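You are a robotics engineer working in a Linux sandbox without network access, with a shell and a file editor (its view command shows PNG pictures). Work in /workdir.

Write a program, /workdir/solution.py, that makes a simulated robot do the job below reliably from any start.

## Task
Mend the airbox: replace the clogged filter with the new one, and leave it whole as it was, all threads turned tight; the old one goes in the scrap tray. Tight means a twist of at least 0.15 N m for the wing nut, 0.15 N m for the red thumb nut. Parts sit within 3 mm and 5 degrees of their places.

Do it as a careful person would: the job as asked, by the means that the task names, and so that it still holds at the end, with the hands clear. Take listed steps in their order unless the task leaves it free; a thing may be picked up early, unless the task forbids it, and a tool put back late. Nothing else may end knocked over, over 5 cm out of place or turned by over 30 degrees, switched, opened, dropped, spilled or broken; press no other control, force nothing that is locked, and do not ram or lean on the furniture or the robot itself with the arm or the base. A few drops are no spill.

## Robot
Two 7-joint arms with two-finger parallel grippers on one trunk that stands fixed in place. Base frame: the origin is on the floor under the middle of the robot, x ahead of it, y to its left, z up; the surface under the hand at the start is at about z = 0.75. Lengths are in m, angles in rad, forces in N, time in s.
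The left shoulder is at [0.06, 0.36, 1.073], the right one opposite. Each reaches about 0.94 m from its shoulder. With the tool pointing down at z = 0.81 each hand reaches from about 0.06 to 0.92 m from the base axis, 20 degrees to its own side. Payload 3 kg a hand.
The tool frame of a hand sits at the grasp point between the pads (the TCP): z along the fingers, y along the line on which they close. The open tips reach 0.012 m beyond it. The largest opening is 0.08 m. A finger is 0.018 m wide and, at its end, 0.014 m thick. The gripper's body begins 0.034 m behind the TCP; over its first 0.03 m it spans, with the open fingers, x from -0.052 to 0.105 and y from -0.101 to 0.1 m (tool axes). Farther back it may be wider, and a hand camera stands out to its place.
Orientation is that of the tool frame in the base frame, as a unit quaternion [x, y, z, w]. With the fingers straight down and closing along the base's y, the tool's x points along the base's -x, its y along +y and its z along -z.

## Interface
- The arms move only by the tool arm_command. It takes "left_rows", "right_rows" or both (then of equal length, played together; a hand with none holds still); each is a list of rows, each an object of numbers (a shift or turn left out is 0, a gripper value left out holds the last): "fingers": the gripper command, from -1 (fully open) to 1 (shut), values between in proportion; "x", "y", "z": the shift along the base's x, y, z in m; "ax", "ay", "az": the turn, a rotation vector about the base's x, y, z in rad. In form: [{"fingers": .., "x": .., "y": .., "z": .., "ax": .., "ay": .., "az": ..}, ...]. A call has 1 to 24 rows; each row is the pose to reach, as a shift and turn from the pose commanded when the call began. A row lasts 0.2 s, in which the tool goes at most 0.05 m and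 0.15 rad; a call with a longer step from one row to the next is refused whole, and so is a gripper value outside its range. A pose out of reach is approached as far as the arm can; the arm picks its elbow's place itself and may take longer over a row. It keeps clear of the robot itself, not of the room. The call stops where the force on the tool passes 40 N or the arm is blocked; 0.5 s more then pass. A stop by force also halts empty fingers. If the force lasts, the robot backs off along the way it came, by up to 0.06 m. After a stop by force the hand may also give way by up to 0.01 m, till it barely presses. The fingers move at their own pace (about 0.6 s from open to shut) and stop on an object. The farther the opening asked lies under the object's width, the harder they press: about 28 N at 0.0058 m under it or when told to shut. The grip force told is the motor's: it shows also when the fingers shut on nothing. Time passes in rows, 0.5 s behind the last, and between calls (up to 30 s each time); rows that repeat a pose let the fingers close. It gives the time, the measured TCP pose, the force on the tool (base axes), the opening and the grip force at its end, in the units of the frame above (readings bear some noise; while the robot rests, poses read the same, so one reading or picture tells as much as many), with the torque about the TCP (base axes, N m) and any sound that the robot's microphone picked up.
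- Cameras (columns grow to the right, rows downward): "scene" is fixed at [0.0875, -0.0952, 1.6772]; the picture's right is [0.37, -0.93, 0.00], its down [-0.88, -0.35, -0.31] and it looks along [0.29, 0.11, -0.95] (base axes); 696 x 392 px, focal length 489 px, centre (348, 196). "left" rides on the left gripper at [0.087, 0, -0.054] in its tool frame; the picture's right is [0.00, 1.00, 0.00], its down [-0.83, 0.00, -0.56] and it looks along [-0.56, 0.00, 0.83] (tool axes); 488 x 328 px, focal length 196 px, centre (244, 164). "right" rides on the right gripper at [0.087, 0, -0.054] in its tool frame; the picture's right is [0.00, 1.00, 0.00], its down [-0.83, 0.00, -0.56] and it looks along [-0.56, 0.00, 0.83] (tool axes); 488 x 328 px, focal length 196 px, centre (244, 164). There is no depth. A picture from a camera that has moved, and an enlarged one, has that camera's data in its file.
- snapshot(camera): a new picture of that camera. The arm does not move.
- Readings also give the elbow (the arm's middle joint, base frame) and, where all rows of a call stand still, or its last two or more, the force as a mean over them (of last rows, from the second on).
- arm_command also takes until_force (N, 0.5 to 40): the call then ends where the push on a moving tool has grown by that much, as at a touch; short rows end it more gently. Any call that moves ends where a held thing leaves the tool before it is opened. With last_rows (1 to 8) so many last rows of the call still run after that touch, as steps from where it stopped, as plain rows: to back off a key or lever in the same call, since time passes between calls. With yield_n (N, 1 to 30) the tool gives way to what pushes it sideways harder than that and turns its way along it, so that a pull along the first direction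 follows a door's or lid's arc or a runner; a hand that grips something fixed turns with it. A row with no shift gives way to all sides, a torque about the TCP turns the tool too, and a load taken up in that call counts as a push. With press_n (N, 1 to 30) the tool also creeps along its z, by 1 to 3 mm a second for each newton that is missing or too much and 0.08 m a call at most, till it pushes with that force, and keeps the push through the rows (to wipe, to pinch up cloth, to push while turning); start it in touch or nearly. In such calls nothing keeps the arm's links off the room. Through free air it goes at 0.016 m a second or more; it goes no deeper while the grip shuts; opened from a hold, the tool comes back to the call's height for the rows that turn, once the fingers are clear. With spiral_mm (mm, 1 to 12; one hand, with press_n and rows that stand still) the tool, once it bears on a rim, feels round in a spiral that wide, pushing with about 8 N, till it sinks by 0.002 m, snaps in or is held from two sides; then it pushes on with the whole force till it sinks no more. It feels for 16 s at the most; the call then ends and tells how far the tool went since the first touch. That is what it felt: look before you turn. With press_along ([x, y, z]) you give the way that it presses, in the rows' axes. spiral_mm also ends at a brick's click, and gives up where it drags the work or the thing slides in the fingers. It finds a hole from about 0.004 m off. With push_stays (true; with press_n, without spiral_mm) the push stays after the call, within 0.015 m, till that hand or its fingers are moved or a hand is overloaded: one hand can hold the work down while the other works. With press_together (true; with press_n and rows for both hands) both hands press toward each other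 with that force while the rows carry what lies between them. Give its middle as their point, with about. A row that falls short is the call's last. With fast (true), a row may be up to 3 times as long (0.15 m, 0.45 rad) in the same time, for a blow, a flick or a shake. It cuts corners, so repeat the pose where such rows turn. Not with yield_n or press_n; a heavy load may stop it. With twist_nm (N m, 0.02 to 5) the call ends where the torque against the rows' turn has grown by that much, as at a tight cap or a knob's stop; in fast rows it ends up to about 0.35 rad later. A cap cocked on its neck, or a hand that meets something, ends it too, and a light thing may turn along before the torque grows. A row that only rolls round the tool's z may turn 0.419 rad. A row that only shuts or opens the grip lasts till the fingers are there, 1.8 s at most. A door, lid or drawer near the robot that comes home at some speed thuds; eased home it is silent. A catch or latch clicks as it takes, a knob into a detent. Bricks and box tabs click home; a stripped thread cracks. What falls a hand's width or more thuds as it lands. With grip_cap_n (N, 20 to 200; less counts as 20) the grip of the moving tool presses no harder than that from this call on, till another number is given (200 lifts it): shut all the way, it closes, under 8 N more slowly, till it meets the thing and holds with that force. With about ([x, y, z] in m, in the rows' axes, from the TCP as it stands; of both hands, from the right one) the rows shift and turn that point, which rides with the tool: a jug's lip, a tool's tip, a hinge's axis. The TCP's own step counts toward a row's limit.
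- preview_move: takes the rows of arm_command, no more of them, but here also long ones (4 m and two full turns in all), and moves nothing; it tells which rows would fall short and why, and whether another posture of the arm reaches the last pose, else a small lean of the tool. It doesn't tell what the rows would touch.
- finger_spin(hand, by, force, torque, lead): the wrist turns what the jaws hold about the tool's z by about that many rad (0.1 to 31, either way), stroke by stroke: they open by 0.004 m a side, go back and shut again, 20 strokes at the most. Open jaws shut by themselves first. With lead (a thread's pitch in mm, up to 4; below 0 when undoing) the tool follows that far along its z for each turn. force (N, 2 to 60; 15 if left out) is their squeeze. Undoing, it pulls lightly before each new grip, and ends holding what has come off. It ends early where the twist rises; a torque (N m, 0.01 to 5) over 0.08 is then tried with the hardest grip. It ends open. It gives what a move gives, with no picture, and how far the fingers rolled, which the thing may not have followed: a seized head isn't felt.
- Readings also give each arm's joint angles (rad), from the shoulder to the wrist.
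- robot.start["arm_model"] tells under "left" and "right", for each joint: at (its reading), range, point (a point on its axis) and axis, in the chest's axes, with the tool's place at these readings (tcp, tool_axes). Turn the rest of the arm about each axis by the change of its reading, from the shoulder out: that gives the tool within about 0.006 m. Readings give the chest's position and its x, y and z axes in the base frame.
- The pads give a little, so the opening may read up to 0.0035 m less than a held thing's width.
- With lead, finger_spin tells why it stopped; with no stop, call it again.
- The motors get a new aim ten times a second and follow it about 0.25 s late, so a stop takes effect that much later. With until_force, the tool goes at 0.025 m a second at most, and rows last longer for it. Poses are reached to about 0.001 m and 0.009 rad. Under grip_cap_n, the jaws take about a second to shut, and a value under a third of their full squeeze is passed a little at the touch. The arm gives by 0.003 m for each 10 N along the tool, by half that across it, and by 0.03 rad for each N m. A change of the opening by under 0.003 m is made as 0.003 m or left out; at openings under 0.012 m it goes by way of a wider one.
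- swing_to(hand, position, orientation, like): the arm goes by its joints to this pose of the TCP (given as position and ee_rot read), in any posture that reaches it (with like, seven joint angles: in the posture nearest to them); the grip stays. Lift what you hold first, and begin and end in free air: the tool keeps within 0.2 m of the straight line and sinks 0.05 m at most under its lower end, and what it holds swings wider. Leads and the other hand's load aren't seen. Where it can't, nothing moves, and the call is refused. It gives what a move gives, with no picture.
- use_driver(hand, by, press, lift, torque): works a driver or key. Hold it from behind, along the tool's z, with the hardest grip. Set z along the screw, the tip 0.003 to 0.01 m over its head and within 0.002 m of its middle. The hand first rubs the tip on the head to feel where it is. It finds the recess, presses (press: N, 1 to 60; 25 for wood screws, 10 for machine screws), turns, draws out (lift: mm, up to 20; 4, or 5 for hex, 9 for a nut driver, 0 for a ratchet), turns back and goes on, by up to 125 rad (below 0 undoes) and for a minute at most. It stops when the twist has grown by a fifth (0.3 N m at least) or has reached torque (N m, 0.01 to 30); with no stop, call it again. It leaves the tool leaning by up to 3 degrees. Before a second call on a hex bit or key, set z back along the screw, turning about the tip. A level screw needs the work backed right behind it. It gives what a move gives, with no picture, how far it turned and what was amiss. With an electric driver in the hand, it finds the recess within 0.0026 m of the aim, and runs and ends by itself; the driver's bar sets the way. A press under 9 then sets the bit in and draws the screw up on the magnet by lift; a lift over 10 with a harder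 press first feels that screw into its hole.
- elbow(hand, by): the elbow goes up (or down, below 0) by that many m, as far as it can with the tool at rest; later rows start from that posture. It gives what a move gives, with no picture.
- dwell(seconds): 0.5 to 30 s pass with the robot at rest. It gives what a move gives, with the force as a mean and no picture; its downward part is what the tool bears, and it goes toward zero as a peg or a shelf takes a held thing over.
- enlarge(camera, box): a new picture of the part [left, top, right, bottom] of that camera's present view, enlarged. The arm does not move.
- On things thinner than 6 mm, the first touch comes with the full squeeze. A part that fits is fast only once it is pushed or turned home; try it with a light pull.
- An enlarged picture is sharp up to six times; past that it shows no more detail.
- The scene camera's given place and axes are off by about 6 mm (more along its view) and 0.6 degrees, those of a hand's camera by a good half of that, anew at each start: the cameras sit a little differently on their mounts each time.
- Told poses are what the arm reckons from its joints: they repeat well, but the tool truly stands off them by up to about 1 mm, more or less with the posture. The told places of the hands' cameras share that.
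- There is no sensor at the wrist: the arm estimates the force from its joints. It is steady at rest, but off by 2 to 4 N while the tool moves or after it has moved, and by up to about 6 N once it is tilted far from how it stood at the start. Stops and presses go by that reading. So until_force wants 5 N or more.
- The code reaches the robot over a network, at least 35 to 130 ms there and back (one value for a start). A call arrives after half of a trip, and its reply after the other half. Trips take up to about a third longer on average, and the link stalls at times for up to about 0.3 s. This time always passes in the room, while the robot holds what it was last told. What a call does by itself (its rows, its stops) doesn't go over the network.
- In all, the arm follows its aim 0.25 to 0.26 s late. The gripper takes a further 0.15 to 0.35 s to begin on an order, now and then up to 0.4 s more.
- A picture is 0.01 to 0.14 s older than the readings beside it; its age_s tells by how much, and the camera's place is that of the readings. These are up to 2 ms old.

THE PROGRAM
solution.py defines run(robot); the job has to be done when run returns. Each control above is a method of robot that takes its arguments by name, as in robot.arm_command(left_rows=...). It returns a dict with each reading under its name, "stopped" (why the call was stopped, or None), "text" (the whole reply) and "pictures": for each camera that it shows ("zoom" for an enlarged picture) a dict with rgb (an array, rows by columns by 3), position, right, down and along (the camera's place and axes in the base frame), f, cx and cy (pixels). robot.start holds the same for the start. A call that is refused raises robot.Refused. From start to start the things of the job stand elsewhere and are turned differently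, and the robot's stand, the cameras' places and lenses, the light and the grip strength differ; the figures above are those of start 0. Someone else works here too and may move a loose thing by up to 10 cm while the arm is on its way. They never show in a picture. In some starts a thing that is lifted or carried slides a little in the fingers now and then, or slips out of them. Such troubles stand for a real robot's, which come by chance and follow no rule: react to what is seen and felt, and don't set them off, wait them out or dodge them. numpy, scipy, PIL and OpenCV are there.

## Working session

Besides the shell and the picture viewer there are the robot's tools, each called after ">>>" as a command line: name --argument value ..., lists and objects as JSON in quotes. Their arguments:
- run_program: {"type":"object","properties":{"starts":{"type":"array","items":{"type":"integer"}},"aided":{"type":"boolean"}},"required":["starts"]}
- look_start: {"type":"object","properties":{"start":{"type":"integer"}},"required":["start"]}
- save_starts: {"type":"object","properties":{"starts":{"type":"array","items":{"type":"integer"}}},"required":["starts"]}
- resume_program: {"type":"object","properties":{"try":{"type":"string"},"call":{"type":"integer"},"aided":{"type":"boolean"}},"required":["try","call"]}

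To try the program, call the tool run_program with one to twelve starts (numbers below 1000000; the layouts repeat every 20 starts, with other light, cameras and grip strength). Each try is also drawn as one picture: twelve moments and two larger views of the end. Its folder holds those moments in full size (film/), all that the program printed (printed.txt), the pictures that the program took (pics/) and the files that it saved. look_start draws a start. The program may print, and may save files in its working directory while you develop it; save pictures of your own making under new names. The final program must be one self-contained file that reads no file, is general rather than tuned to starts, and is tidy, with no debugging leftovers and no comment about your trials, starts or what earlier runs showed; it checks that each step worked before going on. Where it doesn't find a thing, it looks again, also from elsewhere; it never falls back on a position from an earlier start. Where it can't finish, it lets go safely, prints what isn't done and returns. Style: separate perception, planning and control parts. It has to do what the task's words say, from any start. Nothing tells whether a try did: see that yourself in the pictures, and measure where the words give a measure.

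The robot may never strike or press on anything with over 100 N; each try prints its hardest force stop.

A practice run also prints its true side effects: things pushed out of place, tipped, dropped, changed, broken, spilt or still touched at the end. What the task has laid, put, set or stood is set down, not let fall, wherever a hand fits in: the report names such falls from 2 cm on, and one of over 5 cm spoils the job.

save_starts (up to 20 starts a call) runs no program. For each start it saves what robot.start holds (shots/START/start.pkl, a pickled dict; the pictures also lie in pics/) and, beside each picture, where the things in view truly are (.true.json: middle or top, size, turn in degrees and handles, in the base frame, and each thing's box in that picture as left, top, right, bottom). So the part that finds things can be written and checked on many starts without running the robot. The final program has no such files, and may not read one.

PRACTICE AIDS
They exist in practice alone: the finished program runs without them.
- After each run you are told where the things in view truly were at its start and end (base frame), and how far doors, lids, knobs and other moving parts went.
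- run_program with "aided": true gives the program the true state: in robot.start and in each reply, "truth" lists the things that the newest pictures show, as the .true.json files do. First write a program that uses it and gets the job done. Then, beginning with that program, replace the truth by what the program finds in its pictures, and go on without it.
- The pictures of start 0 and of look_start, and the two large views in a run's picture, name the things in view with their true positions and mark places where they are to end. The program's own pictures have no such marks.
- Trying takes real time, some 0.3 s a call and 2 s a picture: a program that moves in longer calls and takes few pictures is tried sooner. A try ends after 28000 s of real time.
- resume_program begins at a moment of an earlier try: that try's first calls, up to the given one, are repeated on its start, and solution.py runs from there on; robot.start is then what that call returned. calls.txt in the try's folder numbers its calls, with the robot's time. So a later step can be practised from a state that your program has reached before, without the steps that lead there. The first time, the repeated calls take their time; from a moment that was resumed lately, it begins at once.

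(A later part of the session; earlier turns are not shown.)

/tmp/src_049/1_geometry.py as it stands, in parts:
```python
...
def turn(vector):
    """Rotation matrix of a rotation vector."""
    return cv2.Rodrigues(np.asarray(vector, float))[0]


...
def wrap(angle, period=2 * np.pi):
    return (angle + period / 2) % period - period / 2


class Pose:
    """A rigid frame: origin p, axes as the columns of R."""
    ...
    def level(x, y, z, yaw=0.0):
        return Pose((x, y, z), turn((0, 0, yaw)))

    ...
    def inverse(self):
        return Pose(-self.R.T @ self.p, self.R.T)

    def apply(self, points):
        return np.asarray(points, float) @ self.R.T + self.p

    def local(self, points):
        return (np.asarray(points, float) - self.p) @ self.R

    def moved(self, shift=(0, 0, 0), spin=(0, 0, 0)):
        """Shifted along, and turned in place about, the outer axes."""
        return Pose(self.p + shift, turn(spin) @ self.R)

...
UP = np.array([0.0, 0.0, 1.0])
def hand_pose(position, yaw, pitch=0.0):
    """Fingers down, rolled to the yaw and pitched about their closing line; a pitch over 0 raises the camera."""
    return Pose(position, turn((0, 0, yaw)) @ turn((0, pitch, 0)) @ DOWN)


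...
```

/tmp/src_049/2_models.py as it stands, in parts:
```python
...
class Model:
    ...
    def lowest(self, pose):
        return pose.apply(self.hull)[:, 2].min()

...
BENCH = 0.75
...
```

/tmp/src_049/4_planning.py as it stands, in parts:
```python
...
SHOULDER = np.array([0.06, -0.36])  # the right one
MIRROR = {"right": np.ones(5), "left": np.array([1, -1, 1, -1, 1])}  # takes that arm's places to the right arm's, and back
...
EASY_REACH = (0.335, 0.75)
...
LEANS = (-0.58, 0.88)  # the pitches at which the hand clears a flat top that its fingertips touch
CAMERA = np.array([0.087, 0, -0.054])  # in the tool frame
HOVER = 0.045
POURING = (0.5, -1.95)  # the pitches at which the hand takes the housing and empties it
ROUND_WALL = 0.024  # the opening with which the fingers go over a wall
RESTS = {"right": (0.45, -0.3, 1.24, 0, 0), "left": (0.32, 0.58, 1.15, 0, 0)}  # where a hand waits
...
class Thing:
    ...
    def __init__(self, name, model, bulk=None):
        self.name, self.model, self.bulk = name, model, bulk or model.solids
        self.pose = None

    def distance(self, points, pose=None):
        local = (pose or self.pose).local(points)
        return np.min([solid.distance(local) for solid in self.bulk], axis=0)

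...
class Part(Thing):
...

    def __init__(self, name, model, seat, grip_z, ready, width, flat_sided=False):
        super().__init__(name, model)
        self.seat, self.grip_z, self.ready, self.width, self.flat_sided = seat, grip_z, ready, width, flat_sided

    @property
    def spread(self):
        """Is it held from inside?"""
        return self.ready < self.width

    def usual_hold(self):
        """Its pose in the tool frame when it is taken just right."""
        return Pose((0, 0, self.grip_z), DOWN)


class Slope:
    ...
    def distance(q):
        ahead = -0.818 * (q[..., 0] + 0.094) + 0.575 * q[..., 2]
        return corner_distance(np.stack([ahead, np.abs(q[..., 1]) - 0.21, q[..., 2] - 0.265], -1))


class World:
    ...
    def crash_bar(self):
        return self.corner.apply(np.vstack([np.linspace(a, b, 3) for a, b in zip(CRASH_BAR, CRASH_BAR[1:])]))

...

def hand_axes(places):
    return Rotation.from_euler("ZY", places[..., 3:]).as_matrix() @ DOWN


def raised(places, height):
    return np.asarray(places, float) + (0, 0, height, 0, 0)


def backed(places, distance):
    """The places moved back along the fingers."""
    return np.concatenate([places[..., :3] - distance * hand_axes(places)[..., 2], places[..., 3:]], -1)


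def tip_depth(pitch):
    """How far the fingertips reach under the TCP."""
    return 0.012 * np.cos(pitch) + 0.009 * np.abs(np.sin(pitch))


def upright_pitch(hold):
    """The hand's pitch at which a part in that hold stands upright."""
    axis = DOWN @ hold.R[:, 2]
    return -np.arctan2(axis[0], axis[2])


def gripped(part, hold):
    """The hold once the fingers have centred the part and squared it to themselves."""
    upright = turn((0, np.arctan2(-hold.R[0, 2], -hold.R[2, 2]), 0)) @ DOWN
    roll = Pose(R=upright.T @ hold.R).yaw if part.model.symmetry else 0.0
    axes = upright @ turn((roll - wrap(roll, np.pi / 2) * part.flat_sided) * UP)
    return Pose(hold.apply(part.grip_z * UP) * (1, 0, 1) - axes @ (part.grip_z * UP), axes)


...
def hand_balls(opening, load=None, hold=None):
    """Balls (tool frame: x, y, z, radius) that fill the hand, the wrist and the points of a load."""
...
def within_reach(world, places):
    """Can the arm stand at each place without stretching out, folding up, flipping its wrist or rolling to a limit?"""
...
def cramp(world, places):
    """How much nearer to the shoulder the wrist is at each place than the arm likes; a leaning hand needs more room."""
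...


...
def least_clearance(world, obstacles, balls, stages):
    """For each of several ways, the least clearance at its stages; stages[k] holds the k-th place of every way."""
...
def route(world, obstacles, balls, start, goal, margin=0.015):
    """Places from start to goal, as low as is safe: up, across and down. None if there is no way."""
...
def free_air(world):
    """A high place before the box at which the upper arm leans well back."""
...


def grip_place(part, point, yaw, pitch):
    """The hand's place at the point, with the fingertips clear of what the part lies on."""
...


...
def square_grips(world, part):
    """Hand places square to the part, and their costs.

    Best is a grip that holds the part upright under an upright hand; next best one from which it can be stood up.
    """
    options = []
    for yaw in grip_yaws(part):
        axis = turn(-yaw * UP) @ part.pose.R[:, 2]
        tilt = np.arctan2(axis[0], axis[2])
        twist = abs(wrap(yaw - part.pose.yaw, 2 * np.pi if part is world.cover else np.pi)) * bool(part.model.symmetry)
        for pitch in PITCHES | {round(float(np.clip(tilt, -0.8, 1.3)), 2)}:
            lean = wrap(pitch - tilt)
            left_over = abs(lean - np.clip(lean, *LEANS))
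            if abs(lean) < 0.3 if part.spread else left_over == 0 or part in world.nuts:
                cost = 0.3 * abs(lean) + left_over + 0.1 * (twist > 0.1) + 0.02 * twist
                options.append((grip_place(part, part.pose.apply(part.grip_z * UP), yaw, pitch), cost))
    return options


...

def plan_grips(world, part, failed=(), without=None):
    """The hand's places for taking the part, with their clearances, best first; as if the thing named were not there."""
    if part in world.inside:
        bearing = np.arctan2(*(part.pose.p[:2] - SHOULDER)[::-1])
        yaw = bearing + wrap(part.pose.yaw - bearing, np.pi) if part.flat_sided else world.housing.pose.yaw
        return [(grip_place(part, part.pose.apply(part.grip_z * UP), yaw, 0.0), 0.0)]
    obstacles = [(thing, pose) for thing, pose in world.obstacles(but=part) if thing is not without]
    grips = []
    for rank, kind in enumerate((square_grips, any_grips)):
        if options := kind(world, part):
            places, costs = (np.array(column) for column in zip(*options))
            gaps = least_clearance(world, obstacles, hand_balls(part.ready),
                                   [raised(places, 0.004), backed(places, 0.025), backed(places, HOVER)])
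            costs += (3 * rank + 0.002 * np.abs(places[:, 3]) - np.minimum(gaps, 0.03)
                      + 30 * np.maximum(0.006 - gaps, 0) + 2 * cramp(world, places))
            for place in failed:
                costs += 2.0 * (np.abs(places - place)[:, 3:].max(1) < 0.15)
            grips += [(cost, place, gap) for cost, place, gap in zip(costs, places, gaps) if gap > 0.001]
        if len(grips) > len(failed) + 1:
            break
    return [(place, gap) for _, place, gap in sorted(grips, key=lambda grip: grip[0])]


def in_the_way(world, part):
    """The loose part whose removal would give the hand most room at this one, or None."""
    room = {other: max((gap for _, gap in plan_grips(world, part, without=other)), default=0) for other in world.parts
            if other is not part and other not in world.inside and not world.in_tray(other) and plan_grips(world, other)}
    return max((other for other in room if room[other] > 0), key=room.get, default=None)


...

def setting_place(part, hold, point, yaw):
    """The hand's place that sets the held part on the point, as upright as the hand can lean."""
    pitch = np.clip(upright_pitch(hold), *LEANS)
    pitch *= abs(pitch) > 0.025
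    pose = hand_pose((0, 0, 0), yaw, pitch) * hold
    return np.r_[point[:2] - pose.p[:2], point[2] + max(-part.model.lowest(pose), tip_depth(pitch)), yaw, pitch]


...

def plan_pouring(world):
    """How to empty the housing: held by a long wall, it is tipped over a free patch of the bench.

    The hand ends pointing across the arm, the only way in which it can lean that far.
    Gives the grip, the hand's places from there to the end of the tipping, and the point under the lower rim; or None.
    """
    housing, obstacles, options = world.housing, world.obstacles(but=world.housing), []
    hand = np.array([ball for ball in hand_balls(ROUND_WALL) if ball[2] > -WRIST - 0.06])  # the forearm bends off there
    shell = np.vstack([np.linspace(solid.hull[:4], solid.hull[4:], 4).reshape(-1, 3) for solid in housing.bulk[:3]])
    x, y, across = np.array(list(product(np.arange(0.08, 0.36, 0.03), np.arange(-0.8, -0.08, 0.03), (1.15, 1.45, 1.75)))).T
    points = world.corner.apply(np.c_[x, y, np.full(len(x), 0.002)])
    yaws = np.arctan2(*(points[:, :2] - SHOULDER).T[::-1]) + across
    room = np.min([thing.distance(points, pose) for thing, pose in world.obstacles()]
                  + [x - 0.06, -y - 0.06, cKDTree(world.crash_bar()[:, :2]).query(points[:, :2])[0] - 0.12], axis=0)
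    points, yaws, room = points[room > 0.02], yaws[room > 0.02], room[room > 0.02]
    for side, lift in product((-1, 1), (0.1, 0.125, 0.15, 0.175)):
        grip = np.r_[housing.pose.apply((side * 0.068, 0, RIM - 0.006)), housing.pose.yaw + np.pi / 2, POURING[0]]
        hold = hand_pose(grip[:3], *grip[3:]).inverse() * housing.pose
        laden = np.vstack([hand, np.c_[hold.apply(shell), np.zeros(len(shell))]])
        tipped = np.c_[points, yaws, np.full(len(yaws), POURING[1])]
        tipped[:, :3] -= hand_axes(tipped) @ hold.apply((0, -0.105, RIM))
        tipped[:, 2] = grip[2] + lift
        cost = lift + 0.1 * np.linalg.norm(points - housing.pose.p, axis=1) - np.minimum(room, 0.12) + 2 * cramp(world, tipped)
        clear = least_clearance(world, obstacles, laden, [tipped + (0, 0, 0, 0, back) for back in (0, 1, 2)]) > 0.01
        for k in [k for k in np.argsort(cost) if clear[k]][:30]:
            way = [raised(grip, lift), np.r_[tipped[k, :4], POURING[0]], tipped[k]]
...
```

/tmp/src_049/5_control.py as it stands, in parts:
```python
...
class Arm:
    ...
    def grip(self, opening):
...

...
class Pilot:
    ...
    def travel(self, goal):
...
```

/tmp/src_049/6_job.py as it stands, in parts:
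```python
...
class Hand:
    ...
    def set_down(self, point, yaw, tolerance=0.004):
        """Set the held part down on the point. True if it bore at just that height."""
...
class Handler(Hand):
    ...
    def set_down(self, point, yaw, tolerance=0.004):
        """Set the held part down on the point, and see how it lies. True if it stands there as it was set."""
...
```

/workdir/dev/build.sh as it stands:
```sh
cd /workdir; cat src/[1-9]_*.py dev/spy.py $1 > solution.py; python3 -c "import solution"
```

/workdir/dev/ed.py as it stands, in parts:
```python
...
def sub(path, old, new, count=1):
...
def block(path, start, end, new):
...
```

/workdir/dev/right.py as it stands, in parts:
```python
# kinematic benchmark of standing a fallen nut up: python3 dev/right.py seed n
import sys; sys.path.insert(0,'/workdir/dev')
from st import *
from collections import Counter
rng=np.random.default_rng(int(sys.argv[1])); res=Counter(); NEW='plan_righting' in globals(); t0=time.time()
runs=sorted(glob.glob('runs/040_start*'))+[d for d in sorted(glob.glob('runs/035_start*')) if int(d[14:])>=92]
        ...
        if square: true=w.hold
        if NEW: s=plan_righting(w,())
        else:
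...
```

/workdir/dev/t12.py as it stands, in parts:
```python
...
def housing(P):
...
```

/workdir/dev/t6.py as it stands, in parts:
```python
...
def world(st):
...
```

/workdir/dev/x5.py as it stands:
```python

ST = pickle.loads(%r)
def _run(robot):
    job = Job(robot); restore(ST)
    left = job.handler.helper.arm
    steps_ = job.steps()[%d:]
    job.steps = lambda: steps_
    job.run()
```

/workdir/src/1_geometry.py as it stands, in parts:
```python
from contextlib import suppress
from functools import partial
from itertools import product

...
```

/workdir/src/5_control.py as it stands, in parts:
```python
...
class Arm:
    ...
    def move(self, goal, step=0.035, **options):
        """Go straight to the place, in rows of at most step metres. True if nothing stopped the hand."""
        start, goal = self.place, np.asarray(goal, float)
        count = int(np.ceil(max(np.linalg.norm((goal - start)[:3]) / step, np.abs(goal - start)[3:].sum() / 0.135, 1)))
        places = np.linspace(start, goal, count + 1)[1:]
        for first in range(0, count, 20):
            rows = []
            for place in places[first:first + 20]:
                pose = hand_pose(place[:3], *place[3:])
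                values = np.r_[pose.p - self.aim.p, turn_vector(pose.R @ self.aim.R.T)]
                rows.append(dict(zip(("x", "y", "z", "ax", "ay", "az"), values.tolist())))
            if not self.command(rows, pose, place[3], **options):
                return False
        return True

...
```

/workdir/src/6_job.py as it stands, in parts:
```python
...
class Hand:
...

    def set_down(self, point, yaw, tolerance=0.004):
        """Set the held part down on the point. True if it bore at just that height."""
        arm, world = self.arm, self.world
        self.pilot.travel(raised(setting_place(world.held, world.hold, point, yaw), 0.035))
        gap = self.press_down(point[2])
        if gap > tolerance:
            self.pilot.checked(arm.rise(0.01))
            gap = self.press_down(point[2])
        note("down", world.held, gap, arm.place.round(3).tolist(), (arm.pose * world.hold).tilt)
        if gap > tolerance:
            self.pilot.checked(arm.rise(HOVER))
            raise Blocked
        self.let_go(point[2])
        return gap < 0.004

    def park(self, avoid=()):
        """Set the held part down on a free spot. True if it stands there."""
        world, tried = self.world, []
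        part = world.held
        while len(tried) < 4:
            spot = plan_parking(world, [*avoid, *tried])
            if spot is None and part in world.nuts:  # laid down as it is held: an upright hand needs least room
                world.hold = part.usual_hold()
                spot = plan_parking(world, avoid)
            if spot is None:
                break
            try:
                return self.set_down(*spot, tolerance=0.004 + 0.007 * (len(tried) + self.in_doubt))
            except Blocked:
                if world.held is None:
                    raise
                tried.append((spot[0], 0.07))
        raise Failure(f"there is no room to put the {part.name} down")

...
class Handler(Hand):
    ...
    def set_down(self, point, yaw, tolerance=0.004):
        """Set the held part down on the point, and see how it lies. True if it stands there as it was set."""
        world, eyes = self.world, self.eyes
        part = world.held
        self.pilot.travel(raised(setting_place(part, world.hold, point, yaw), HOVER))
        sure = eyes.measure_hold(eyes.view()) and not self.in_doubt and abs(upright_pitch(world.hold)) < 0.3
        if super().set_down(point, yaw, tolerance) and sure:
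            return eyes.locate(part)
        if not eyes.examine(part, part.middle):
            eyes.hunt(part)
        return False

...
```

```bash
cd /workdir; ls dev
```

```text
build.sh
bundle.py
drop.py
e.py
ed.py
final.py
hunts.py
inner.py
io_.py
lg.sh
lib.py
models0.py
mont.py
ortho.py
percept.py
rec.py
res.py
right.py
sc.py
sheet.py
show.py
spy.py
st.py
sum.py
t1.py
t10.py
t11.py
t12.py
t13.py
t14.py
t15.py
t16.py
t17.py
t18.py
t19.py
t2.py
t20.py
t21.py
t22.py
t23.py
t24.py
t25.py
t26.py
t27.py
t28.py
t29.py
t3.py
t30.py
t31.py
t32.py
t33.py
t34.py
t4.py
t5.py
t6.py
t7.py
t8.py
t9.py
tw.py
viz.py
x1.py
x2.py
x3.py
x4.py
x5.py
x6.py
x7.py
```

```bash
cd /workdir && cat > /tmp/e1.py <<'EOF'
import sys; sys.path.insert(0,'/workdir/dev')
from ed import *
sub(P, '''HOVER = 0.045
''', '''HOVER = 0.045
TOPPLES = 0.45  # the tilt beyond which a nut that is let go may fall over
''')
sub(P, '''    """The hold once the fingers have centred the part and squared it to themselves."""
''', '''    """The hold once the fingers have centred the part and, unless it lay far askew, squared it to themselves."""
    if abs(hold.R[1, 2]) > 0.45:
        return hold.moved(hold.apply(part.model.middle) * (0, -1, 0))
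''')
block(P, 'def plan_grips(', 'def in_the_way(', '''def clear_grips(world, part, kind, obstacles):
    """Those grips of that kind that the hand has room for, as (cost, place, clearance)."""
    if not (options := kind(world, part)):
        return []
    places, costs = (np.array(column) for column in zip(*options))
    gaps = least_clearance(world, obstacles, hand_balls(part.ready),
                           [raised(places, 0.004), backed(places, 0.025), backed(places, HOVER)])
    costs += (0.002 * np.abs(places[:, 3]) - np.minimum(gaps, 0.03) + 30 * np.maximum(0.006 - gaps, 0)
              + 2 * cramp(world, places))
    return [grip for grip in zip(costs, places, gaps) if grip[2] > 0.001]


def plan_grips(world, part, failed=(), without=None):
    """The hand's places for taking the part, with their clearances, best first; as if the thing named were not there."""
    if part in world.inside:
        bearing = np.arctan2(*(part.pose.p[:2] - SHOULDER)[::-1])
        yaw = bearing + wrap(part.pose.yaw - bearing, np.pi) if part.flat_sided else world.housing.pose.yaw
        return [(grip_place(part, part.pose.apply(part.grip_z * UP), yaw, 0.0), 0.0)]
    obstacles = [(thing, pose) for thing, pose in world.obstacles(but=part) if thing is not without]
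    grips = []
    for rank, kind in enumerate((square_grips, any_grips)):
        grips += [(cost + 3 * rank + 2 * sum(np.abs(place - other)[3:].max() < 0.15 for other in failed), place, gap)
                  for cost, place, gap in clear_grips(world, part, kind, obstacles)]
        if len(grips) > len(failed) + 1:
            break
    return [(place, gap) for _, place, gap in sorted(grips, key=lambda grip: grip[0])]


''')
block(P, 'def setting_place(', 'def plan_pouring(', '''def setting_place(part, hold, point, yaw, lean=1.0):
    """The hand's place that sets the held part on the point, as upright as that share of the hand's leans allows."""
    pitch = np.clip(upright_pitch(hold), lean * LEANS[0], lean * LEANS[1])
    pitch *= abs(pitch) > 0.025
    pose = hand_pose((0, 0, 0), yaw, pitch) * hold
    return np.r_[point[:2] - pose.p[:2], point[2] + max(-part.model.lowest(pose), tip_depth(pitch)), yaw, pitch]


def parking_places(world, part, hold, lean):
    """Hand places that would set the part on the bench within easy reach, and the part's gaps to the bench's edges."""
    height, _, pitch = setting_place(part, hold, np.zeros(3), 0.0, lean)[2:]
    twist = (hand_pose((0, 0, 0), 0, pitch) * hold).yaw
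    places = np.array([(x, y, height, yaw) for x in np.arange(0.035, 0.38, 0.015) for y in np.arange(-0.9, -0.03, 0.015)
                       for yaw in np.arange(-3, 6, 0.5 if part is world.cover else 1) * np.pi / 6 * MIRROR[world.side][3]])
    c, s = np.abs(np.cos(places[:, 3] + twist)), np.abs(np.sin(places[:, 3] + twist))
    half_x, half_y = np.abs(part.model.hull[:, :2]).max(0)
    edge_gap = np.minimum(places[:, 0] - np.minimum(c * half_x + s * half_y, part.model.radius),
                          -places[:, 1] - np.minimum(s * half_x + c * half_y, part.model.radius))
    places = np.c_[world.corner.apply(places[:, :3]), places[:, 3] + world.corner.yaw, np.full(len(places), pitch)]
    radius = np.linalg.norm(places[:, :2] - SHOULDER, axis=1)
    keep = (edge_gap > -0.005) & (radius > EASY_REACH[0]) & (radius < EASY_REACH[1]) & within_reach(world, places)
    return places[keep], edge_gap[keep], twist


def free_places(world, part, hold, obstacles, avoid, lean=1.0):
    """Those of the parking places that are clear of the obstacles and of the circles to avoid, as (cost, place); best first."""
    places, edge_gap, twist = parking_places(world, part, hold, lean)
    spots = np.c_[places[:, :2], np.full(len(places), BENCH + 0.002)]
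    room = np.min([thing.distance(spots, pose) for thing, pose in obstacles], axis=0)
    keep = room > np.abs(part.model.hull[:, :2]).max(0).min() + 0.006
    keep &= np.abs(world.tray.pose.local(spots)).max(1) > 0.06
    for point, radius in avoid:
        keep &= np.linalg.norm(places[:, :2] - point[:2], axis=1) > radius
    places, edge_gap = places[keep], edge_gap[keep]
    gap = least_clearance(world, obstacles, hand_balls(part.ready, part, hold),
                          [raised(places, height) for height in (0.002, 0.055, 0.11)])
    way = places[:, :2] - SHOULDER
    bar_gap = cKDTree(world.crash_bar()[:, :2]).query(places[:, :2])[0]
    wanted_edge_gap = 0.02 if part is world.cover else 0.11 - part.model.radius
    cost = (0.4 * np.linalg.norm(places[:, :2] - world.housing.pose.p[:2], axis=1) + 400 * np.maximum(0.035 - gap, 0) ** 2
            + 40 * np.maximum(wanted_edge_gap - edge_gap, 0) ** 2 + 10 * np.maximum(0.2 - bar_gap, 0) ** 2
            + 0.015 * np.abs(wrap(places[:, 3] + twist * (part is world.cover))) + 2 * cramp(world, places)
            + 0.2 * np.abs(places[:, 4] * np.cos(places[:, 3] - np.arctan2(way[:, 1], way[:, 0]))))
    return [(cost[k], places[k]) for k in np.argsort(cost) if gap[k] > 0.006]


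def first_with_way(world, part, hold, obstacles, options):
    """The first of the options (cost, place, ...) to whose place the laden hand has a way, or None."""
    balls = hand_balls(part.ready, part, hold)
    return next((option for option in options[:20]
                 if route(world, obstacles, balls, free_air(world), raised(option[1], HOVER))), None)


def righting_cost(world, pose):
    """How hard it will be to stand the held nut up, once it has been let go at the pose and has come to rest."""
    if pose.tilt < TOPPLES:
        return pose.tilt
    nut, costs = copy(world.held), []
    tilt = min((rest[0] for rest in nut.model.rests if rest[0]), key=lambda rest: abs(rest - pose.tilt - 0.15))
    for swerve in (-0.4, 0, 0.4):
        axes = turn((np.arctan2(pose.R[1, 2], pose.R[0, 2]) + swerve) * UP) @ turn((0, tilt, 0))
        lying = Pose(pose.apply(nut.model.middle) - axes @ nut.model.middle, axes)
        nut.pose = lying.moved((BENCH - nut.model.lowest(lying)) * UP)
        costs.append(min((grip[0] for grip in clear_grips(world, nut, square_grips, world.obstacles())), default=3))
    return 1 + np.mean(costs)


def plan_parking(world, avoid=()):
    """A free spot on the bench for the held part that leaves room for larger parts still to come.

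    It keeps out of the circles (point, radius) to avoid. A nut that cannot be stood up is laid so that the next grip does it.
    Gives the point, and the hand's yaw and share of its leans there; or None.
    """
    part, hold, obstacles, options = world.held, world.hold, world.obstacles(), []
    for later in (world.cover, world.plate) * (world.new_filter not in world.inside):
        if later in world.inside and later.model.radius > part.model.radius:
            places = free_places(world, later, later.usual_hold(), obstacles, avoid)[::6]
            if best := first_with_way(world, later, later.usual_hold(), obstacles, places):
                obstacles.append((later, Pose.level(*best[1][:2], BENCH, best[1][3])))
    for lean in (1, 0.75, 0.5, 0) if part in world.nuts else (1,):
        places = free_places(world, part, hold, obstacles, avoid, lean)
        if places and part in world.nuts and (hand_at(places[0][1]) * hold).tilt > TOPPLES:
            by_yaw = [[option for option in places if option[1][3] == yaw] for yaw in {place[3] for _, place in places}]
            options += [(cost + righting_cost(world, hand_at(place) * hold), place, lean)
                        for alike in by_yaw for cost, place in alike[:30:10]]
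        elif best := first_with_way(world, part, hold, obstacles, [(*option, lean) for option in places[::6]]):
            break
    else:
        best = first_with_way(world, part, hold, obstacles, sorted(options, key=lambda option: option[0]))
    return best and (np.r_[hand_at(best[1]).apply(hold.p)[:2], BENCH], best[1][3], best[2])


''')
sub(P, '''def hand_axes(places):''', '''def hand_at(place):
    return hand_pose(place[:3], *place[3:])


def hand_axes(places):''')
sub(P, "hold = hand_pose(grip[:3], *grip[3:]).inverse() * housing.pose", "hold = hand_at(grip).inverse() * housing.pose")
sub(C, "pose = hand_pose(place[:3], *place[3:])", "pose = hand_at(place)")
sub(G, "from contextlib import suppress\n", "from contextlib import suppress\nfrom copy import copy\n")
# "part in world.nuts" fails for a copy: give parts a flag
EOF
python3 /tmp/e1.py && grep -n "world.nuts\|self.nuts" src/*.py | wc -l && grep -n "world.nuts" src/4_planning.py
```

```text
16
374:            if abs(lean) < 0.3 if part.spread else left_over == 0 or part in world.nuts:
386:            if part in world.nuts]
510:    for lean in (1, 0.75, 0.5, 0) if part in world.nuts else (1,):
512:        if places and part in world.nuts and (hand_at(places[0][1]) * hold).tilt > TOPPLES:
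```

```bash
cd /workdir && cat > /tmp/e2.py <<'EOF'
import sys; sys.path.insert(0,'/workdir/dev')
from ed import *
sub(P, '''    def __init__(self, name, model, seat, grip_z, ready, width, flat_sided=False):
        super().__init__(name, model)
        self.seat, self.grip_z, self.ready, self.width, self.flat_sided = seat, grip_z, ready, width, flat_sided
''', '''    def __init__(self, name, model, seat, grip_z, ready, width, flat_sided=False):
        super().__init__(name, model)
        self.seat, self.grip_z, self.ready, self.width, self.flat_sided = seat, grip_z, ready, width, flat_sided

    @property
    def small(self):
        """Does it fit between the fingers however it lies?"""
        return 2 * self.model.radius < self.ready
''')
sub(P, "left_over == 0 or part in world.nuts:", "left_over == 0 or part.small:")
sub(P, '''            if part in world.nuts]''', '''            if part.small]''')
sub(J, '''    def set_down(self, point, yaw, tolerance=0.004):
        """Set the held part down on the point. True if it bore at just that height."""
        arm, world = self.arm, self.world
        self.pilot.travel(raised(setting_place(world.held, world.hold, point, yaw), 0.035))''',
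'''    def set_down(self, point, yaw, lean=1.0, tolerance=0.004):
        """Set the held part down on the point. True if it bore at just that height."""
        arm, world = self.arm, self.world
        self.pilot.travel(raised(setting_place(world.held, world.hold, point, yaw, lean), 0.035))''')
sub(J, '''        while len(tried) < 4:
            spot = plan_parking(world, [*avoid, *tried])
            if spot is None and part in world.nuts:  # laid down as it is held: an upright hand needs least room
                world.hold = part.usual_hold()
                spot = plan_parking(world, avoid)
            if spot is None:
                break
            try:''', '''        while len(tried) < 4 and (spot := plan_parking(world, [*avoid, *tried])):
            try:''')
sub(J, '''    def set_down(self, point, yaw, tolerance=0.004):
        """Set the held part down on the point, and see''', '''    def set_down(self, point, yaw, lean=1.0, tolerance=0.004):
        """Set the held part down on the point, and see''')
sub(J, "raised(setting_place(part, world.hold, point, yaw), HOVER))", "raised(setting_place(part, world.hold, point, yaw, lean), HOVER))")
sub(J, "if super().set_down(point, yaw, tolerance) and sure:", "if super().set_down(point, yaw, lean, tolerance) and sure:")
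EOF
python3 /tmp/e2.py && grep -n "def any_grips" -A8 src/4_planning.py && sed -i "s/NEW='plan_righting' in globals()/NEW=True/; s/if NEW: s=plan_righting(w,())/if NEW: s=plan_parking(w)/" dev/right.py && (timeout 560 python3 dev/right.py 1 40 v > /tmp/r1.txt 2>&1 & timeout 560 python3 dev/right.py 2 40 v > /tmp/r2.txt 2>&1; wait; cat /tmp/r1.txt /tmp/r2.txt | cut -c1-330)
```

```text
385:def any_grips(world, part):
386-    """Hand places that take a nut anyhow, even by a pinch with the tips, to fetch it into the open; and their costs."""
387-    return [(grip_place(part, hand_pose(part.middle, yaw, pitch).apply((aside, 0, -short)), yaw, pitch),
388-             0.1 * abs(pitch) + 15 * (abs(aside) + short))
389-            for yaw, pitch, aside, short in product(np.arange(-15, 31) * np.pi / 18, PITCHES,
390-                                                    (0, -0.005, 0.005), (0, 0.004, 0.008))
391-            if part.small]
392-
393-
thumb [('1', 11), ('2', 13), ('nogrip', 1)]
wing [('1', 1), ('2', 9), ('3', 2), ('nogrip', 3)]
153 s
thumb [('1', 4), ('2', 18), ('3', 1)]
wing [('1', 1), ('2', 11), ('3', 2), ('6', 1), ('nogrip', 2)]
208 s
```

```bash
cd /workdir && for d in runs/049_start*; do echo "== $d"; grep -h "INJECT\|SLIPPED\|examined" $d/log.txt | grep -i "cover\|plate" | cut -c1-210 | head -14; done 2>/dev/null | head -90
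```

```text
== runs/049_start100
== runs/049_start101
INJECT end plate [0.381, -0.062, 0.882] over box
SLIPPED c409 end plate [ 0.38 -0.06  0.88] T([0.419, -0.106, 0.792], -78.0, 68) H([0.395, -0.066], -104.0)
examined c424 end plate at[0.3797, -0.0605, 0.8165] yaw0.2 err[-39.2   46.15  31.97] tyaw12.0 tilt68 0.0887 [0.3682, -0.0551, 0.8305] 0.3471
examined c432 end plate at[0.3723, -0.0477, 0.8219] yaw-135.9 err[-49.96  55.22  35.88] tyaw12.0 tilt68 0.6395 [0.3602, -0.0569, 0.8425] 0.3481
examined c440 end plate at[0.5012, -0.0119, 0.7446] yaw-112.5 err[ 80.52  90.15 -41.24] tyaw12.0 tilt68 0.6132 [0.4869, -0.0031, 0.7666] 0.1130
examined c453 end plate at[0.3738, -0.0638, 0.817] yaw-178.7 err[-49.34  41.94  31.27] tyaw12.0 tilt68 0.5801 [0.3862, -0.0864, 0.842] 0.3273
examined c461 end plate at[0.3786, -0.057, 0.8129] yaw133.1 err[-43.62  52.72  26.61] tyaw12.0 tilt68 0.7112 [0.3916, -0.0761, 0.8205] 0.4041
examined c461 end plate at[0.379, -0.0569, 0.8136] yaw133.0 err[-43.22  53.01  27.17] tyaw12.0 tilt68 0.7358 [0.3754, -0.0533, 0.8186] 0.3852
examined c470 end plate at[0.4574, 0.0521, 0.7489] yaw-112.4 err[ 36.88 154.37 -36.75] tyaw12.0 tilt68 0.5732 [0.4593, 0.0728, 0.7553] 0.1381
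examined c486 end plate at[0.3519, -0.0557, 0.7407] yaw0.3 err[-66.66  50.22 -43.85] tyaw12.0 tilt68 0.0579 [0.3405, -0.0712, 0.7595] 0.3666
examined c498 end plate at[0.3326, -0.0732, 0.8754] yaw-88.4 err[-86.35  32.02  90.83] tyaw12.0 tilt68 0.0981 [0.3084, -0.0534, 0.8728] 0.2406
examined c505 end plate at[0.3769, -0.0673, 0.8123] yaw-135.1 err[-45.06  35.53  26.44] tyaw12.0 tilt68 0.6114 [0.371, -0.0513, 0.8165] 0.3572
examined c512 end plate at[0.4555, -0.0834, 0.7395] yaw-28.3 err[ 38.82  20.87 -45.57] tyaw12.0 tilt68 0.3902 [0.4556, -0.0616, 0.7595] 0.1100
examined c524 end plate at[0.5947, 0.0038, 0.823] yaw21.0 err[179.78 111.1   37.2 ] tyaw12.0 tilt68 0.6063 [0.5811, 0.0024, 0.8417] 0.3327
== runs/049_start102
examined c385 end plate at[0.505, -0.2994, 0.7493] yaw-1.1 err[ 0.06 -0.42 -0.21] tyaw119.0 tilt0 0.0039 [0.5059, -0.2997, 0.7525] 0.8556
== runs/049_start103
INJECT cover [0.38, -0.166, 0.884] 
SLIPPED c171 cover [ 0.4  -0.32  0.88] T([0.327, -0.194, 0.796], -69.0, 27) H([0.37, 0.044], -91.0)
examined c191 cover at[0.3335, -0.1907, 0.7819] yaw-159.0 err[-0.36  0.64  0.08] tyaw21.0 tilt27 0.4781 [0.3043, -0.199, 0.7598] 0.6904
examined c191 cover at[0.3335, -0.1907, 0.7819] yaw-159.0 err[-0.36  0.64  0.08] tyaw21.0 tilt27 0.4781 [0.3266, -0.1934, 0.7961] 0.6904
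examined c228 cover at[0.443, -0.3516, 0.7499] yaw89.8 err[-1.    0.45 -0.07] tyaw90.0 tilt0 0.0023 [0.4432, -0.3517, 0.766] 0.6614
INJECT end plate [0.468, -0.079, 0.881] 
SLIPPED c412 end plate [ 0.58 -0.2   0.88] T([0.43, -0.035, 0.827], -106.0, 0) H([0.373, 0.047], -85.0)
examined c425 end plate at[0.5356, -0.1255, 0.7437] yaw-134.3 err[104.71 -91.48 -75.93] tyaw-16.0 tilt0 0.1725 [0.536, -0.1236, 0.7488] -0.8276
examined c432 end plate at[0.4018, -0.0501, 0.7425] yaw58.9 err[-26.42 -12.88 -77.58] tyaw-16.0 tilt0 0.3821 [0.4214, -0.0512, 0.7659] 0.2243
examined c443 end plate at[0.5263, -0.1355, 0.7653] yaw45.2 err[ 99.19 -97.53 -55.53] tyaw-16.0 tilt0 0.5946 [0.5344, -0.1367, 0.7692] 0.1539
examined c450 end plate at[0.3131, 0.0894, 0.8336] yaw177.7 err[-121.11  124.09   12.76] tyaw-16.0 tilt0 0.5946 [0.2872, 0.0677, 0.8409] 0.2128
examined c463 end plate at[0.4299, -0.0347, 0.8192] yaw-1.3 err[-0.09  0.24 -0.25] tyaw-16.0 tilt0 0.0061 [0.4308, -0.0351, 0.8282] 0.8407
INJECT end plate [0.579, -0.203, 0.883] 
SLIPPED c647 end plate [ 0.58 -0.2   0.88] T([0.579, -0.202, 0.757], -165.0, 0) H([0.373, 0.047], -85.0)
== runs/049_start104
INJECT end plate [0.613, -0.111, 0.882] 
SLIPPED c427 end plate [ 0.67 -0.18  0.88] T([0.622, -0.061, 0.788], -102.0, 66) H([0.532, -0.001], -101.0)
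examined c440 end plate at[0.6183, -0.051, 0.751] yaw-0.9 err[  1.05   9.84 -31.23] tyaw-12.0 tilt66 0.6846 [0.6327, -0.0395, 0.7489] 0.1518
examined c452 end plate at[0.534, -0.0908, 0.7673] yaw-0.0 err[-88.02 -29.78 -13.23] tyaw-12.0 tilt66 0.0000 [0.534, -0.0908, 0.7748] 0.0000
examined c459 end plate at[0.5174, 0.0021, 0.8126] yaw-0.1 err[-104.75   63.16   32.14] tyaw-12.0 tilt66 0.0151 [0.5183, -0.0223, 0.8163] 0.2906
examined c475 end plate at[0.5197, 0.007, 0.8109] yaw69.5 err[-100.96   72.38   28.79] tyaw-12.0 tilt66 0.6642 [0.5462, -0.0061, 0.8255] 0.2991
examined c483 end plate at[0.8522, -0.298, 0.7548] yaw111.8 err[ 228.53 -232.68  -27.34] tyaw-12.0 tilt66 0.6700 [0.8265, -0.3085, 0.7737] 0.1255
examined c494 end plate at[0.5105, 0.0468, 0.771] yaw-0.0 err[-111.5   107.78   -9.51] tyaw-12.0 tilt66 0.0000 [0.5105, 0.0468, 0.7785] 0.0000
examined c501 end plate at[0.6079, -0.0629, 0.7532] yaw153.3 err[-15.91  -0.63 -27.61] tyaw-12.0 tilt66 0.2947 [0.6272, -0.0522, 0.7647] 0.1522
examined c512 end plate at[0.5888, -0.2767, 0.7386] yaw-89.8 0.2512 [0.605, -0.3013, 0.7595] 0.1963
examined c520 end plate at[0.5185, -0.2552, 0.8589] yaw-150.8 err[-105.91 -195.44   77.95] tyaw-12.0 tilt66 0.3672 [0.4917, -0.236, 0.8648] 0.2338
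examined c527 end plate at[0.5144, 0.0062, 0.8133] yaw134.1 err[-110.68   70.6    31.19] tyaw-12.0 tilt66 0.6603 [0.5176, -0.0112, 0.829] 0.3331
examined c545 end plate at[0.7345, 0.0797, 0.8171] yaw24.1 err[116.36 142.71  35.18] tyaw-12.0 tilt66 0.6165 [0.7137, 0.073, 0.8386] 0.2573
examined c553 end plate at[0.6253, -0.0538, 0.7601] yaw-148.9 err[  1.07   5.46 -20.89] tyaw-12.0 tilt66 0.3778 [0.609, -0.0567, 0.7536] 0.1972
== runs/049_start105
== runs/049_start106
INJECT cover [0.345, -0.076, 0.872] over box
SLIPPED c171 cover [ 0.34 -0.08  0.87] T([0.345, -0.077, 0.836], -100.0, 0) H([0.359, -0.08], -100.0)
examined c185 cover at[0.3456, -0.0762, 0.8191] yaw170.2 err[ 0.57  0.8  -0.93] tyaw-10.0 tilt0 0.0052 [0.3451, -0.0765, 0.8361] 0.6508
INJECT cover [0.362, -0.18, 0.884] over box
SLIPPED c200 cover [ 0.37 -0.26  0.88] T([0.46, -0.155, 0.805], -94.0, 35) H([0.359, -0.08], -100.0)
examined c214 cover at[0.3425, -0.092, 0.8217] yaw172.0 err[-118.03   66.21   32.4 ] tyaw-4.0 tilt35 0.2059 [0.3386, -0.1319, 0.8654] 0.3375
examined c214 cover at[0.3401, -0.0962, 0.826] yaw164.9 err[-119.86   61.55   36.8 ] tyaw-4.0 tilt35 0.1744 [0.342, -0.0888, 0.8374] 0.3233
examined c224 cover at[0.3606, -0.257, 0.8018] yaw-103.9 err[-100.36 -107.06   11.94] tyaw-4.0 tilt35 0.3255 [0.3467, -0.2121, 0.8233] 0.3148
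examined c224 cover at[0.3572, -0.2581, 0.7976] yaw-107.7 err[-104.26 -109.38    7.21] tyaw-4.0 tilt35 0.4159 [0.3596, -0.2621, 0.8169] 0.3375
examined c234 cover at[0.3497, -0.2183, 0.7479] yaw84.1 err[-109.66  -59.76  -41.52] tyaw-4.0 tilt35 0.2276 [0.3165, -0.2183, 0.7779] 0.1254
examined c248 cover at[0.3617, -0.2618, 0.7954] yaw-108.0 err[-101.14 -114.7     4.07] tyaw-4.0 tilt35 0.5493 [0.3708, -0.2786, 0.813] 0.4228
examined c259 cover at[0.2832, -0.2187, 0.7481] yaw-171.3 err[-176.85  -60.72  -41.19] tyaw-4.0 tilt35 0.1849 [0.2736, -0.198, 0.7809] 0.1408
examined c282 cover at[0.3655, -0.2571, 0.8522] yaw23.3 err[ -91.06 -101.16   62.78] tyaw-4.0 tilt35 0.2217 [0.3844, -0.3084, 0.8707] 0.2608
examined c293 cover at[0.3541, -0.1336, 0.8727] yaw-0.5 err[-105.83   18.59   83.43] tyaw-4.0 tilt35 0.1742 [0.3735, -0.1644, 0.8632] 0.2769
== runs/049_start107
INJECT cover [0.46, -0.063, 0.884] over box
SLIPPED c197 cover [ 0.55 -0.23  0.89] T([0.562, -0.254, 0.855], -73.0, 11) H([0.559, -0.224], -72.0)
examined c210 cover at[0.5588, -0.2548, 0.8397] yaw17.4 err[-0.63 -0.95  0.28] tyaw18.0 tilt12 0.2227 [0.5628, -0.2548, 0.8551] 0.5915
examined c461 cover at[0.6432, -0.2353, 0.7504] yaw-44.0 err[-0.73 -0.25  0.41] tyaw-44.0 tilt0 0.0044 [0.6441, -0.2357, 0.766] 0.6010
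== runs/049_start108
INJECT cover [0.437, -0.283, 0.884] 
SLIPPED c162 cover [ 0.41 -0.37  0.88] T([0.441, -0.302, 0.803], -99.0, 22) H([0.503, -0.119], -99.0)
examined c176 cover at[0.4425, -0.2959, 0.7886] yaw-9.1 err[0.59 0.23 0.49] tyaw-9.0 tilt22 0.3777 [0.4475, -0.3084, 0.7906] 0.6793
examined c210 cover at[0.3957, -0.3665, 0.75] yaw179.8 err[ 0.72 -0.47 -0.01] tyaw0.0 tilt0 0.0007 [0.3956, -0.3661, 0.766] 0.6874
INJECT end plate [0.491, -0.117, 0.881] over box
SLIPPED c292 end plate [ 0.49 -0.12  0.88] T([0.49, -0.116, 0.819], -96.0, 0) H([0.504, -0.118], -97.0)
examined c305 end plate at[0.4913, -0.1165, 0.8114] yaw-86.1 err[ 1.27 -0.57 -0.13] tyaw-6.0 tilt0 0.0053 [0.486, -0.1167, 0.8206] 0.7937
== runs/049_start109
examined c479 end plate at[0.3657, -0.242, 0.7495] yaw130.7 err[ 0.59 -0.07  0.02] tyaw90.0 tilt0 0.0114 [0.3661, -0.243, 0.7505] 0.8233
== runs/049_start110
INJECT end plate [0.306, 0.253, 0.881] 
SLIPPED c378 end plate [0.29 0.31 0.88] T([0.314, 0.218, 0.757], -87.0, 0) H([0.377, -0.008], -90.0)
examined c394 end plate at[0.3141, 0.2181, 0.7496] yaw-178.4 err[0.14 0.12 0.07] tyaw3.0 tilt0 0.0092 [0.3142, 0.2169, 0.7568] 0.8586
== runs/049_start111
```

```bash
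cd /workdir && cat dev/spy.py && cat dev/show.py dev/res.py | head -80
```

```text
# ---- dev only ----
import pickle, traceback, time
np.set_printoptions(precision=2, suppress=True, linewidth=200)
class Spy:
    def __init__(s, robot):
        s.r = robot; s.start = robot.start; s.Refused = robot.Refused; s.n = 0; s.truth = robot.start.get('truth') or []; s.f = open('log.txt', 'w'); s.t = 0; s.T = {}
    def log(s, *a): print(*a, file=s.f, flush=True)
    def __getattr__(s, name):
        def call(**kw):
            s.n += 1
            r = getattr(s.r, name)(**kw)
            for p in (r.get('pictures') or {}).values(): p['tag'] = s.n
            if 'truth' in r and name == 'snapshot':
                s.truth = r['truth']; stale(s)
                for t in s.truth:
                    if 'centre' in t and any(k in t['name'] for k in ('tray', 'leaflet', 'filter housing')):
                        o = s.T.get(t['name'])
                        if o and np.abs(np.subtract(o['centre'], t['centre'])).max() > 0.008: s.log('   MOVED', s.n, t['name'], o['centre'], o['yaw'], t['centre'], t['yaw'])
                        s.T[t['name']] = t
            if 'right_position' in r:
                s.t = r['t']; o = {k: v for k, v in kw.items() if not k.endswith('rows')}
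                g = lambda k: r[('left_' if 'left_rows' in kw or kw.get('hand') == 'left' else 'right_') + k]
                s.log(f"  c{s.n} t{r['t']:.0f} n{len(kw.get('right_rows', []))} {o or ''} p{g('position')} y{Pose(R=Rotation.from_quat(g('ee_rot')).as_matrix()).yaw:.2f} F{g('contact_force')} Mz{g('moment')[2]} w{g('grip_width')} g{g('grip_force')} q{g('joint angles')[1]:.1f},{g('joint angles')[2]:.1f}", short(r['stopped']), r.get('heard') or '')
            return r
        return call
STALE = set(); LOST = [None]
def stale(s):
    w = JOB.world
    for th in w.parts + [w.tray, w.housing]:
        if th.pose is None: continue
        t = truth_of(th, th.pose.p)
        if t and ('thumb' not in th.name or sum('thumb' in x['name'] for x in s.truth) == 2):
            d = np.linalg.norm(np.array(t['centre'][:2]) - th.pose.p[:2]); key = (th.name, round(t['centre'][0], 2), round(t['centre'][1], 2))
            if d > 0.022 and not (th.pose.p[2] == BENCH and th is LOST[0]) and key not in STALE: STALE.add(key); s.log(f'STALE c{s.n}', th.name, th.pose.p[:2], '->', t['centre'], t['yaw'], t['tilt'])
STATES = {}
def checkpoint(k):
    w = JOB.world; pk = lambda p: p and (p.p.tolist(), p.R.tolist())
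    STATES[k] = dict(n=SPY.n, t=SPY.t, things={t.name: pk(t.pose) for t in w.parts + [w.housing, w.tray, w.leaflet]}, corner=pk(w.corner), inside=[p.name for p in w.inside],
                     error=pk(JOB.camera.error), aim=pk(JOB.arm.aim), aim_yaw=float(JOB.arm.aim_yaw))
    pickle.dump(STATES, open('states.pkl', 'wb'))
def restore(st):
    w = JOB.world; T = {t.name: t for t in w.parts + [w.housing, w.tray, w.leaflet]}; un = lambda p: p and Pose(*p)
    for n, p in st['things'].items(): T[n].pose = un(p)
    w.corner, w.inside, JOB.camera.error, JOB.arm.aim, JOB.arm.aim_yaw = un(st['corner']), [T[n] for n in st['inside']], un(st['error']), un(st['aim']), st['aim_yaw']
def short(t):
    import re
    return 'STOP ' + re.sub(r'stopped in |\(right hand\)|the | on tool', '', t)[:60] if t else ''
SPY = None; REC = []
KEY = {'cover': 'cover', 'housing': 'filter housing', 'scrap tray': 'scrap tray'}
def truth_of(thing, near):
    key = KEY.get(thing.name, 'thumb' if 'thumb' in thing.name else thing.name)
    c = [t for t in SPY.truth if key in t['name'] and 'centre' in t]
    return min(c, key=lambda t: np.linalg.norm(np.array(t['centre'])[:2] - near[:2]), default=None)
def note(what, *a, peek=False):
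    out = []; thing = None
    if what == 'STEP': checkpoint(a[0])
    if what == "SLIPPED": LOST[0] = a[0]
    if what == "grip": LOST[0] = None
    for x in a:
        if isinstance(x, Thing): thing = x; out.append(x.name)
        elif isinstance(x, Pose) and thing is not None and x is a[1]:
            t = truth_of(thing, x.p); mid = x.apply((0.014 * (thing.name == "housing"), 0, (thing.model.height if thing.name != "housing" else .09) / 2))
            out.append(f"at{np.round(x.p, 4).tolist()} yaw{np.degrees(x.yaw):.1f}" + (f" err{(mid - t['centre']) * 1000} tyaw{t['yaw'] + 90} tilt{t['tilt']}" if t else ''))
        elif isinstance(x, Pose): out.append(f"p{x.p * 1000} r{np.degrees(turn_vector(x.R @ DOWN))}")
        elif isinstance(x, float): out.append(f"{x:.4f}")
        else: out.append(str(x))
    if peek and SPY.start.get('truth') is not None:
        SPY.snapshot(camera='right'); t = truth_of(thing, JOB.arm.pose.p); h = truth_of(JOB.world.housing, JOB.arm.pose.p)
        out.append(f"T{t and (t['centre'], t['yaw'], t['tilt'])} H{h and (h['centre'][:2], h['yaw'])}")
    SPY.log(f"{what} c{SPY.n}", *out)
_vi = View.__init__
def _view_init(self, picture, *a, **k):
    _vi(self, picture, *a, **k)
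    if 'tag' in picture:
        names = {id(t.model): t.name for t in JOB.world.parts + [JOB.world.housing, JOB.world.tray, JOB.world.leaflet]}
        pk = lambda L: [(names.get(id(m), 'fingers'), p.p, p.R) for m, p in L]
        REC.append(dict(tag=picture['tag'], err=(JOB.camera.error.p, JOB.camera.error.R), opening=JOB.arm.opening, riders=pk(self.riders), others=pk(self.blockers[len(self.riders):]), truth=SPY.truth))
View.__init__ = _view_init
_ji = Job.__init__
def _job_init(self, robot):
    global JOB
    JOB = self; _ji(self, robot); self.arm, self.camera = self.handler.arm, self.handler.eyes.camera
Job.__init__ = _job_init
_run = run
def run(robot):
    global SPY
    SPY = Spy(robot); t0 = time.process_time()
    try: _run(SPY)
    except Exception:
        SPY.log(traceback.format_exc()); print(traceback.format_exc()[-300:])
    pickle.dump(REC, open('views.pkl', 'wb')); print(f'cpu {time.process_time() - t0:.0f}')
import sys; sys.path.insert(0,'/workdir/dev')
from rec import *
# usage: show.py run:tag[:thing] ...   draws the group of views ending at tag, with the logged pose
ims=[]
for a in sys.argv[1:]:
    run,tag,*rest=a.split(':'); r=Run(run); tag=int(tag); items=[]
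    for l in r.log:
        m=re.match(rf'(sight|rise|hold) c{tag} (.*?) at(\[.*?\]) yaw([-\d.]+)',l)
        if m: items=[(THINGS[m[2]].model,Pose.level(*eval(m[3]),np.radians(float(m[4]))))]
    vs=r.group(tag)
    if rest: vs=[vs[int(k)] for k in rest[0].split(',')]
    ims+=[draw(v,items,1) for v in vs]
save(ims,3)
# build a solution that goes on from STEP k of a run: python3 dev/res.py 035_start90 12 [extra]
import sys,pickle,os
st=pickle.load(open(f'runs/{sys.argv[1]}/states.pkl','rb'))[int(sys.argv[2])]
open('/tmp/res.py','w').write(open('dev/x5.py').read()%(pickle.dumps(st),int(sys.argv[2])))
os.system('sh dev/build.sh "/tmp/res.py '+' '.join(sys.argv[3:])+'"'); print('call',st['n'])
```

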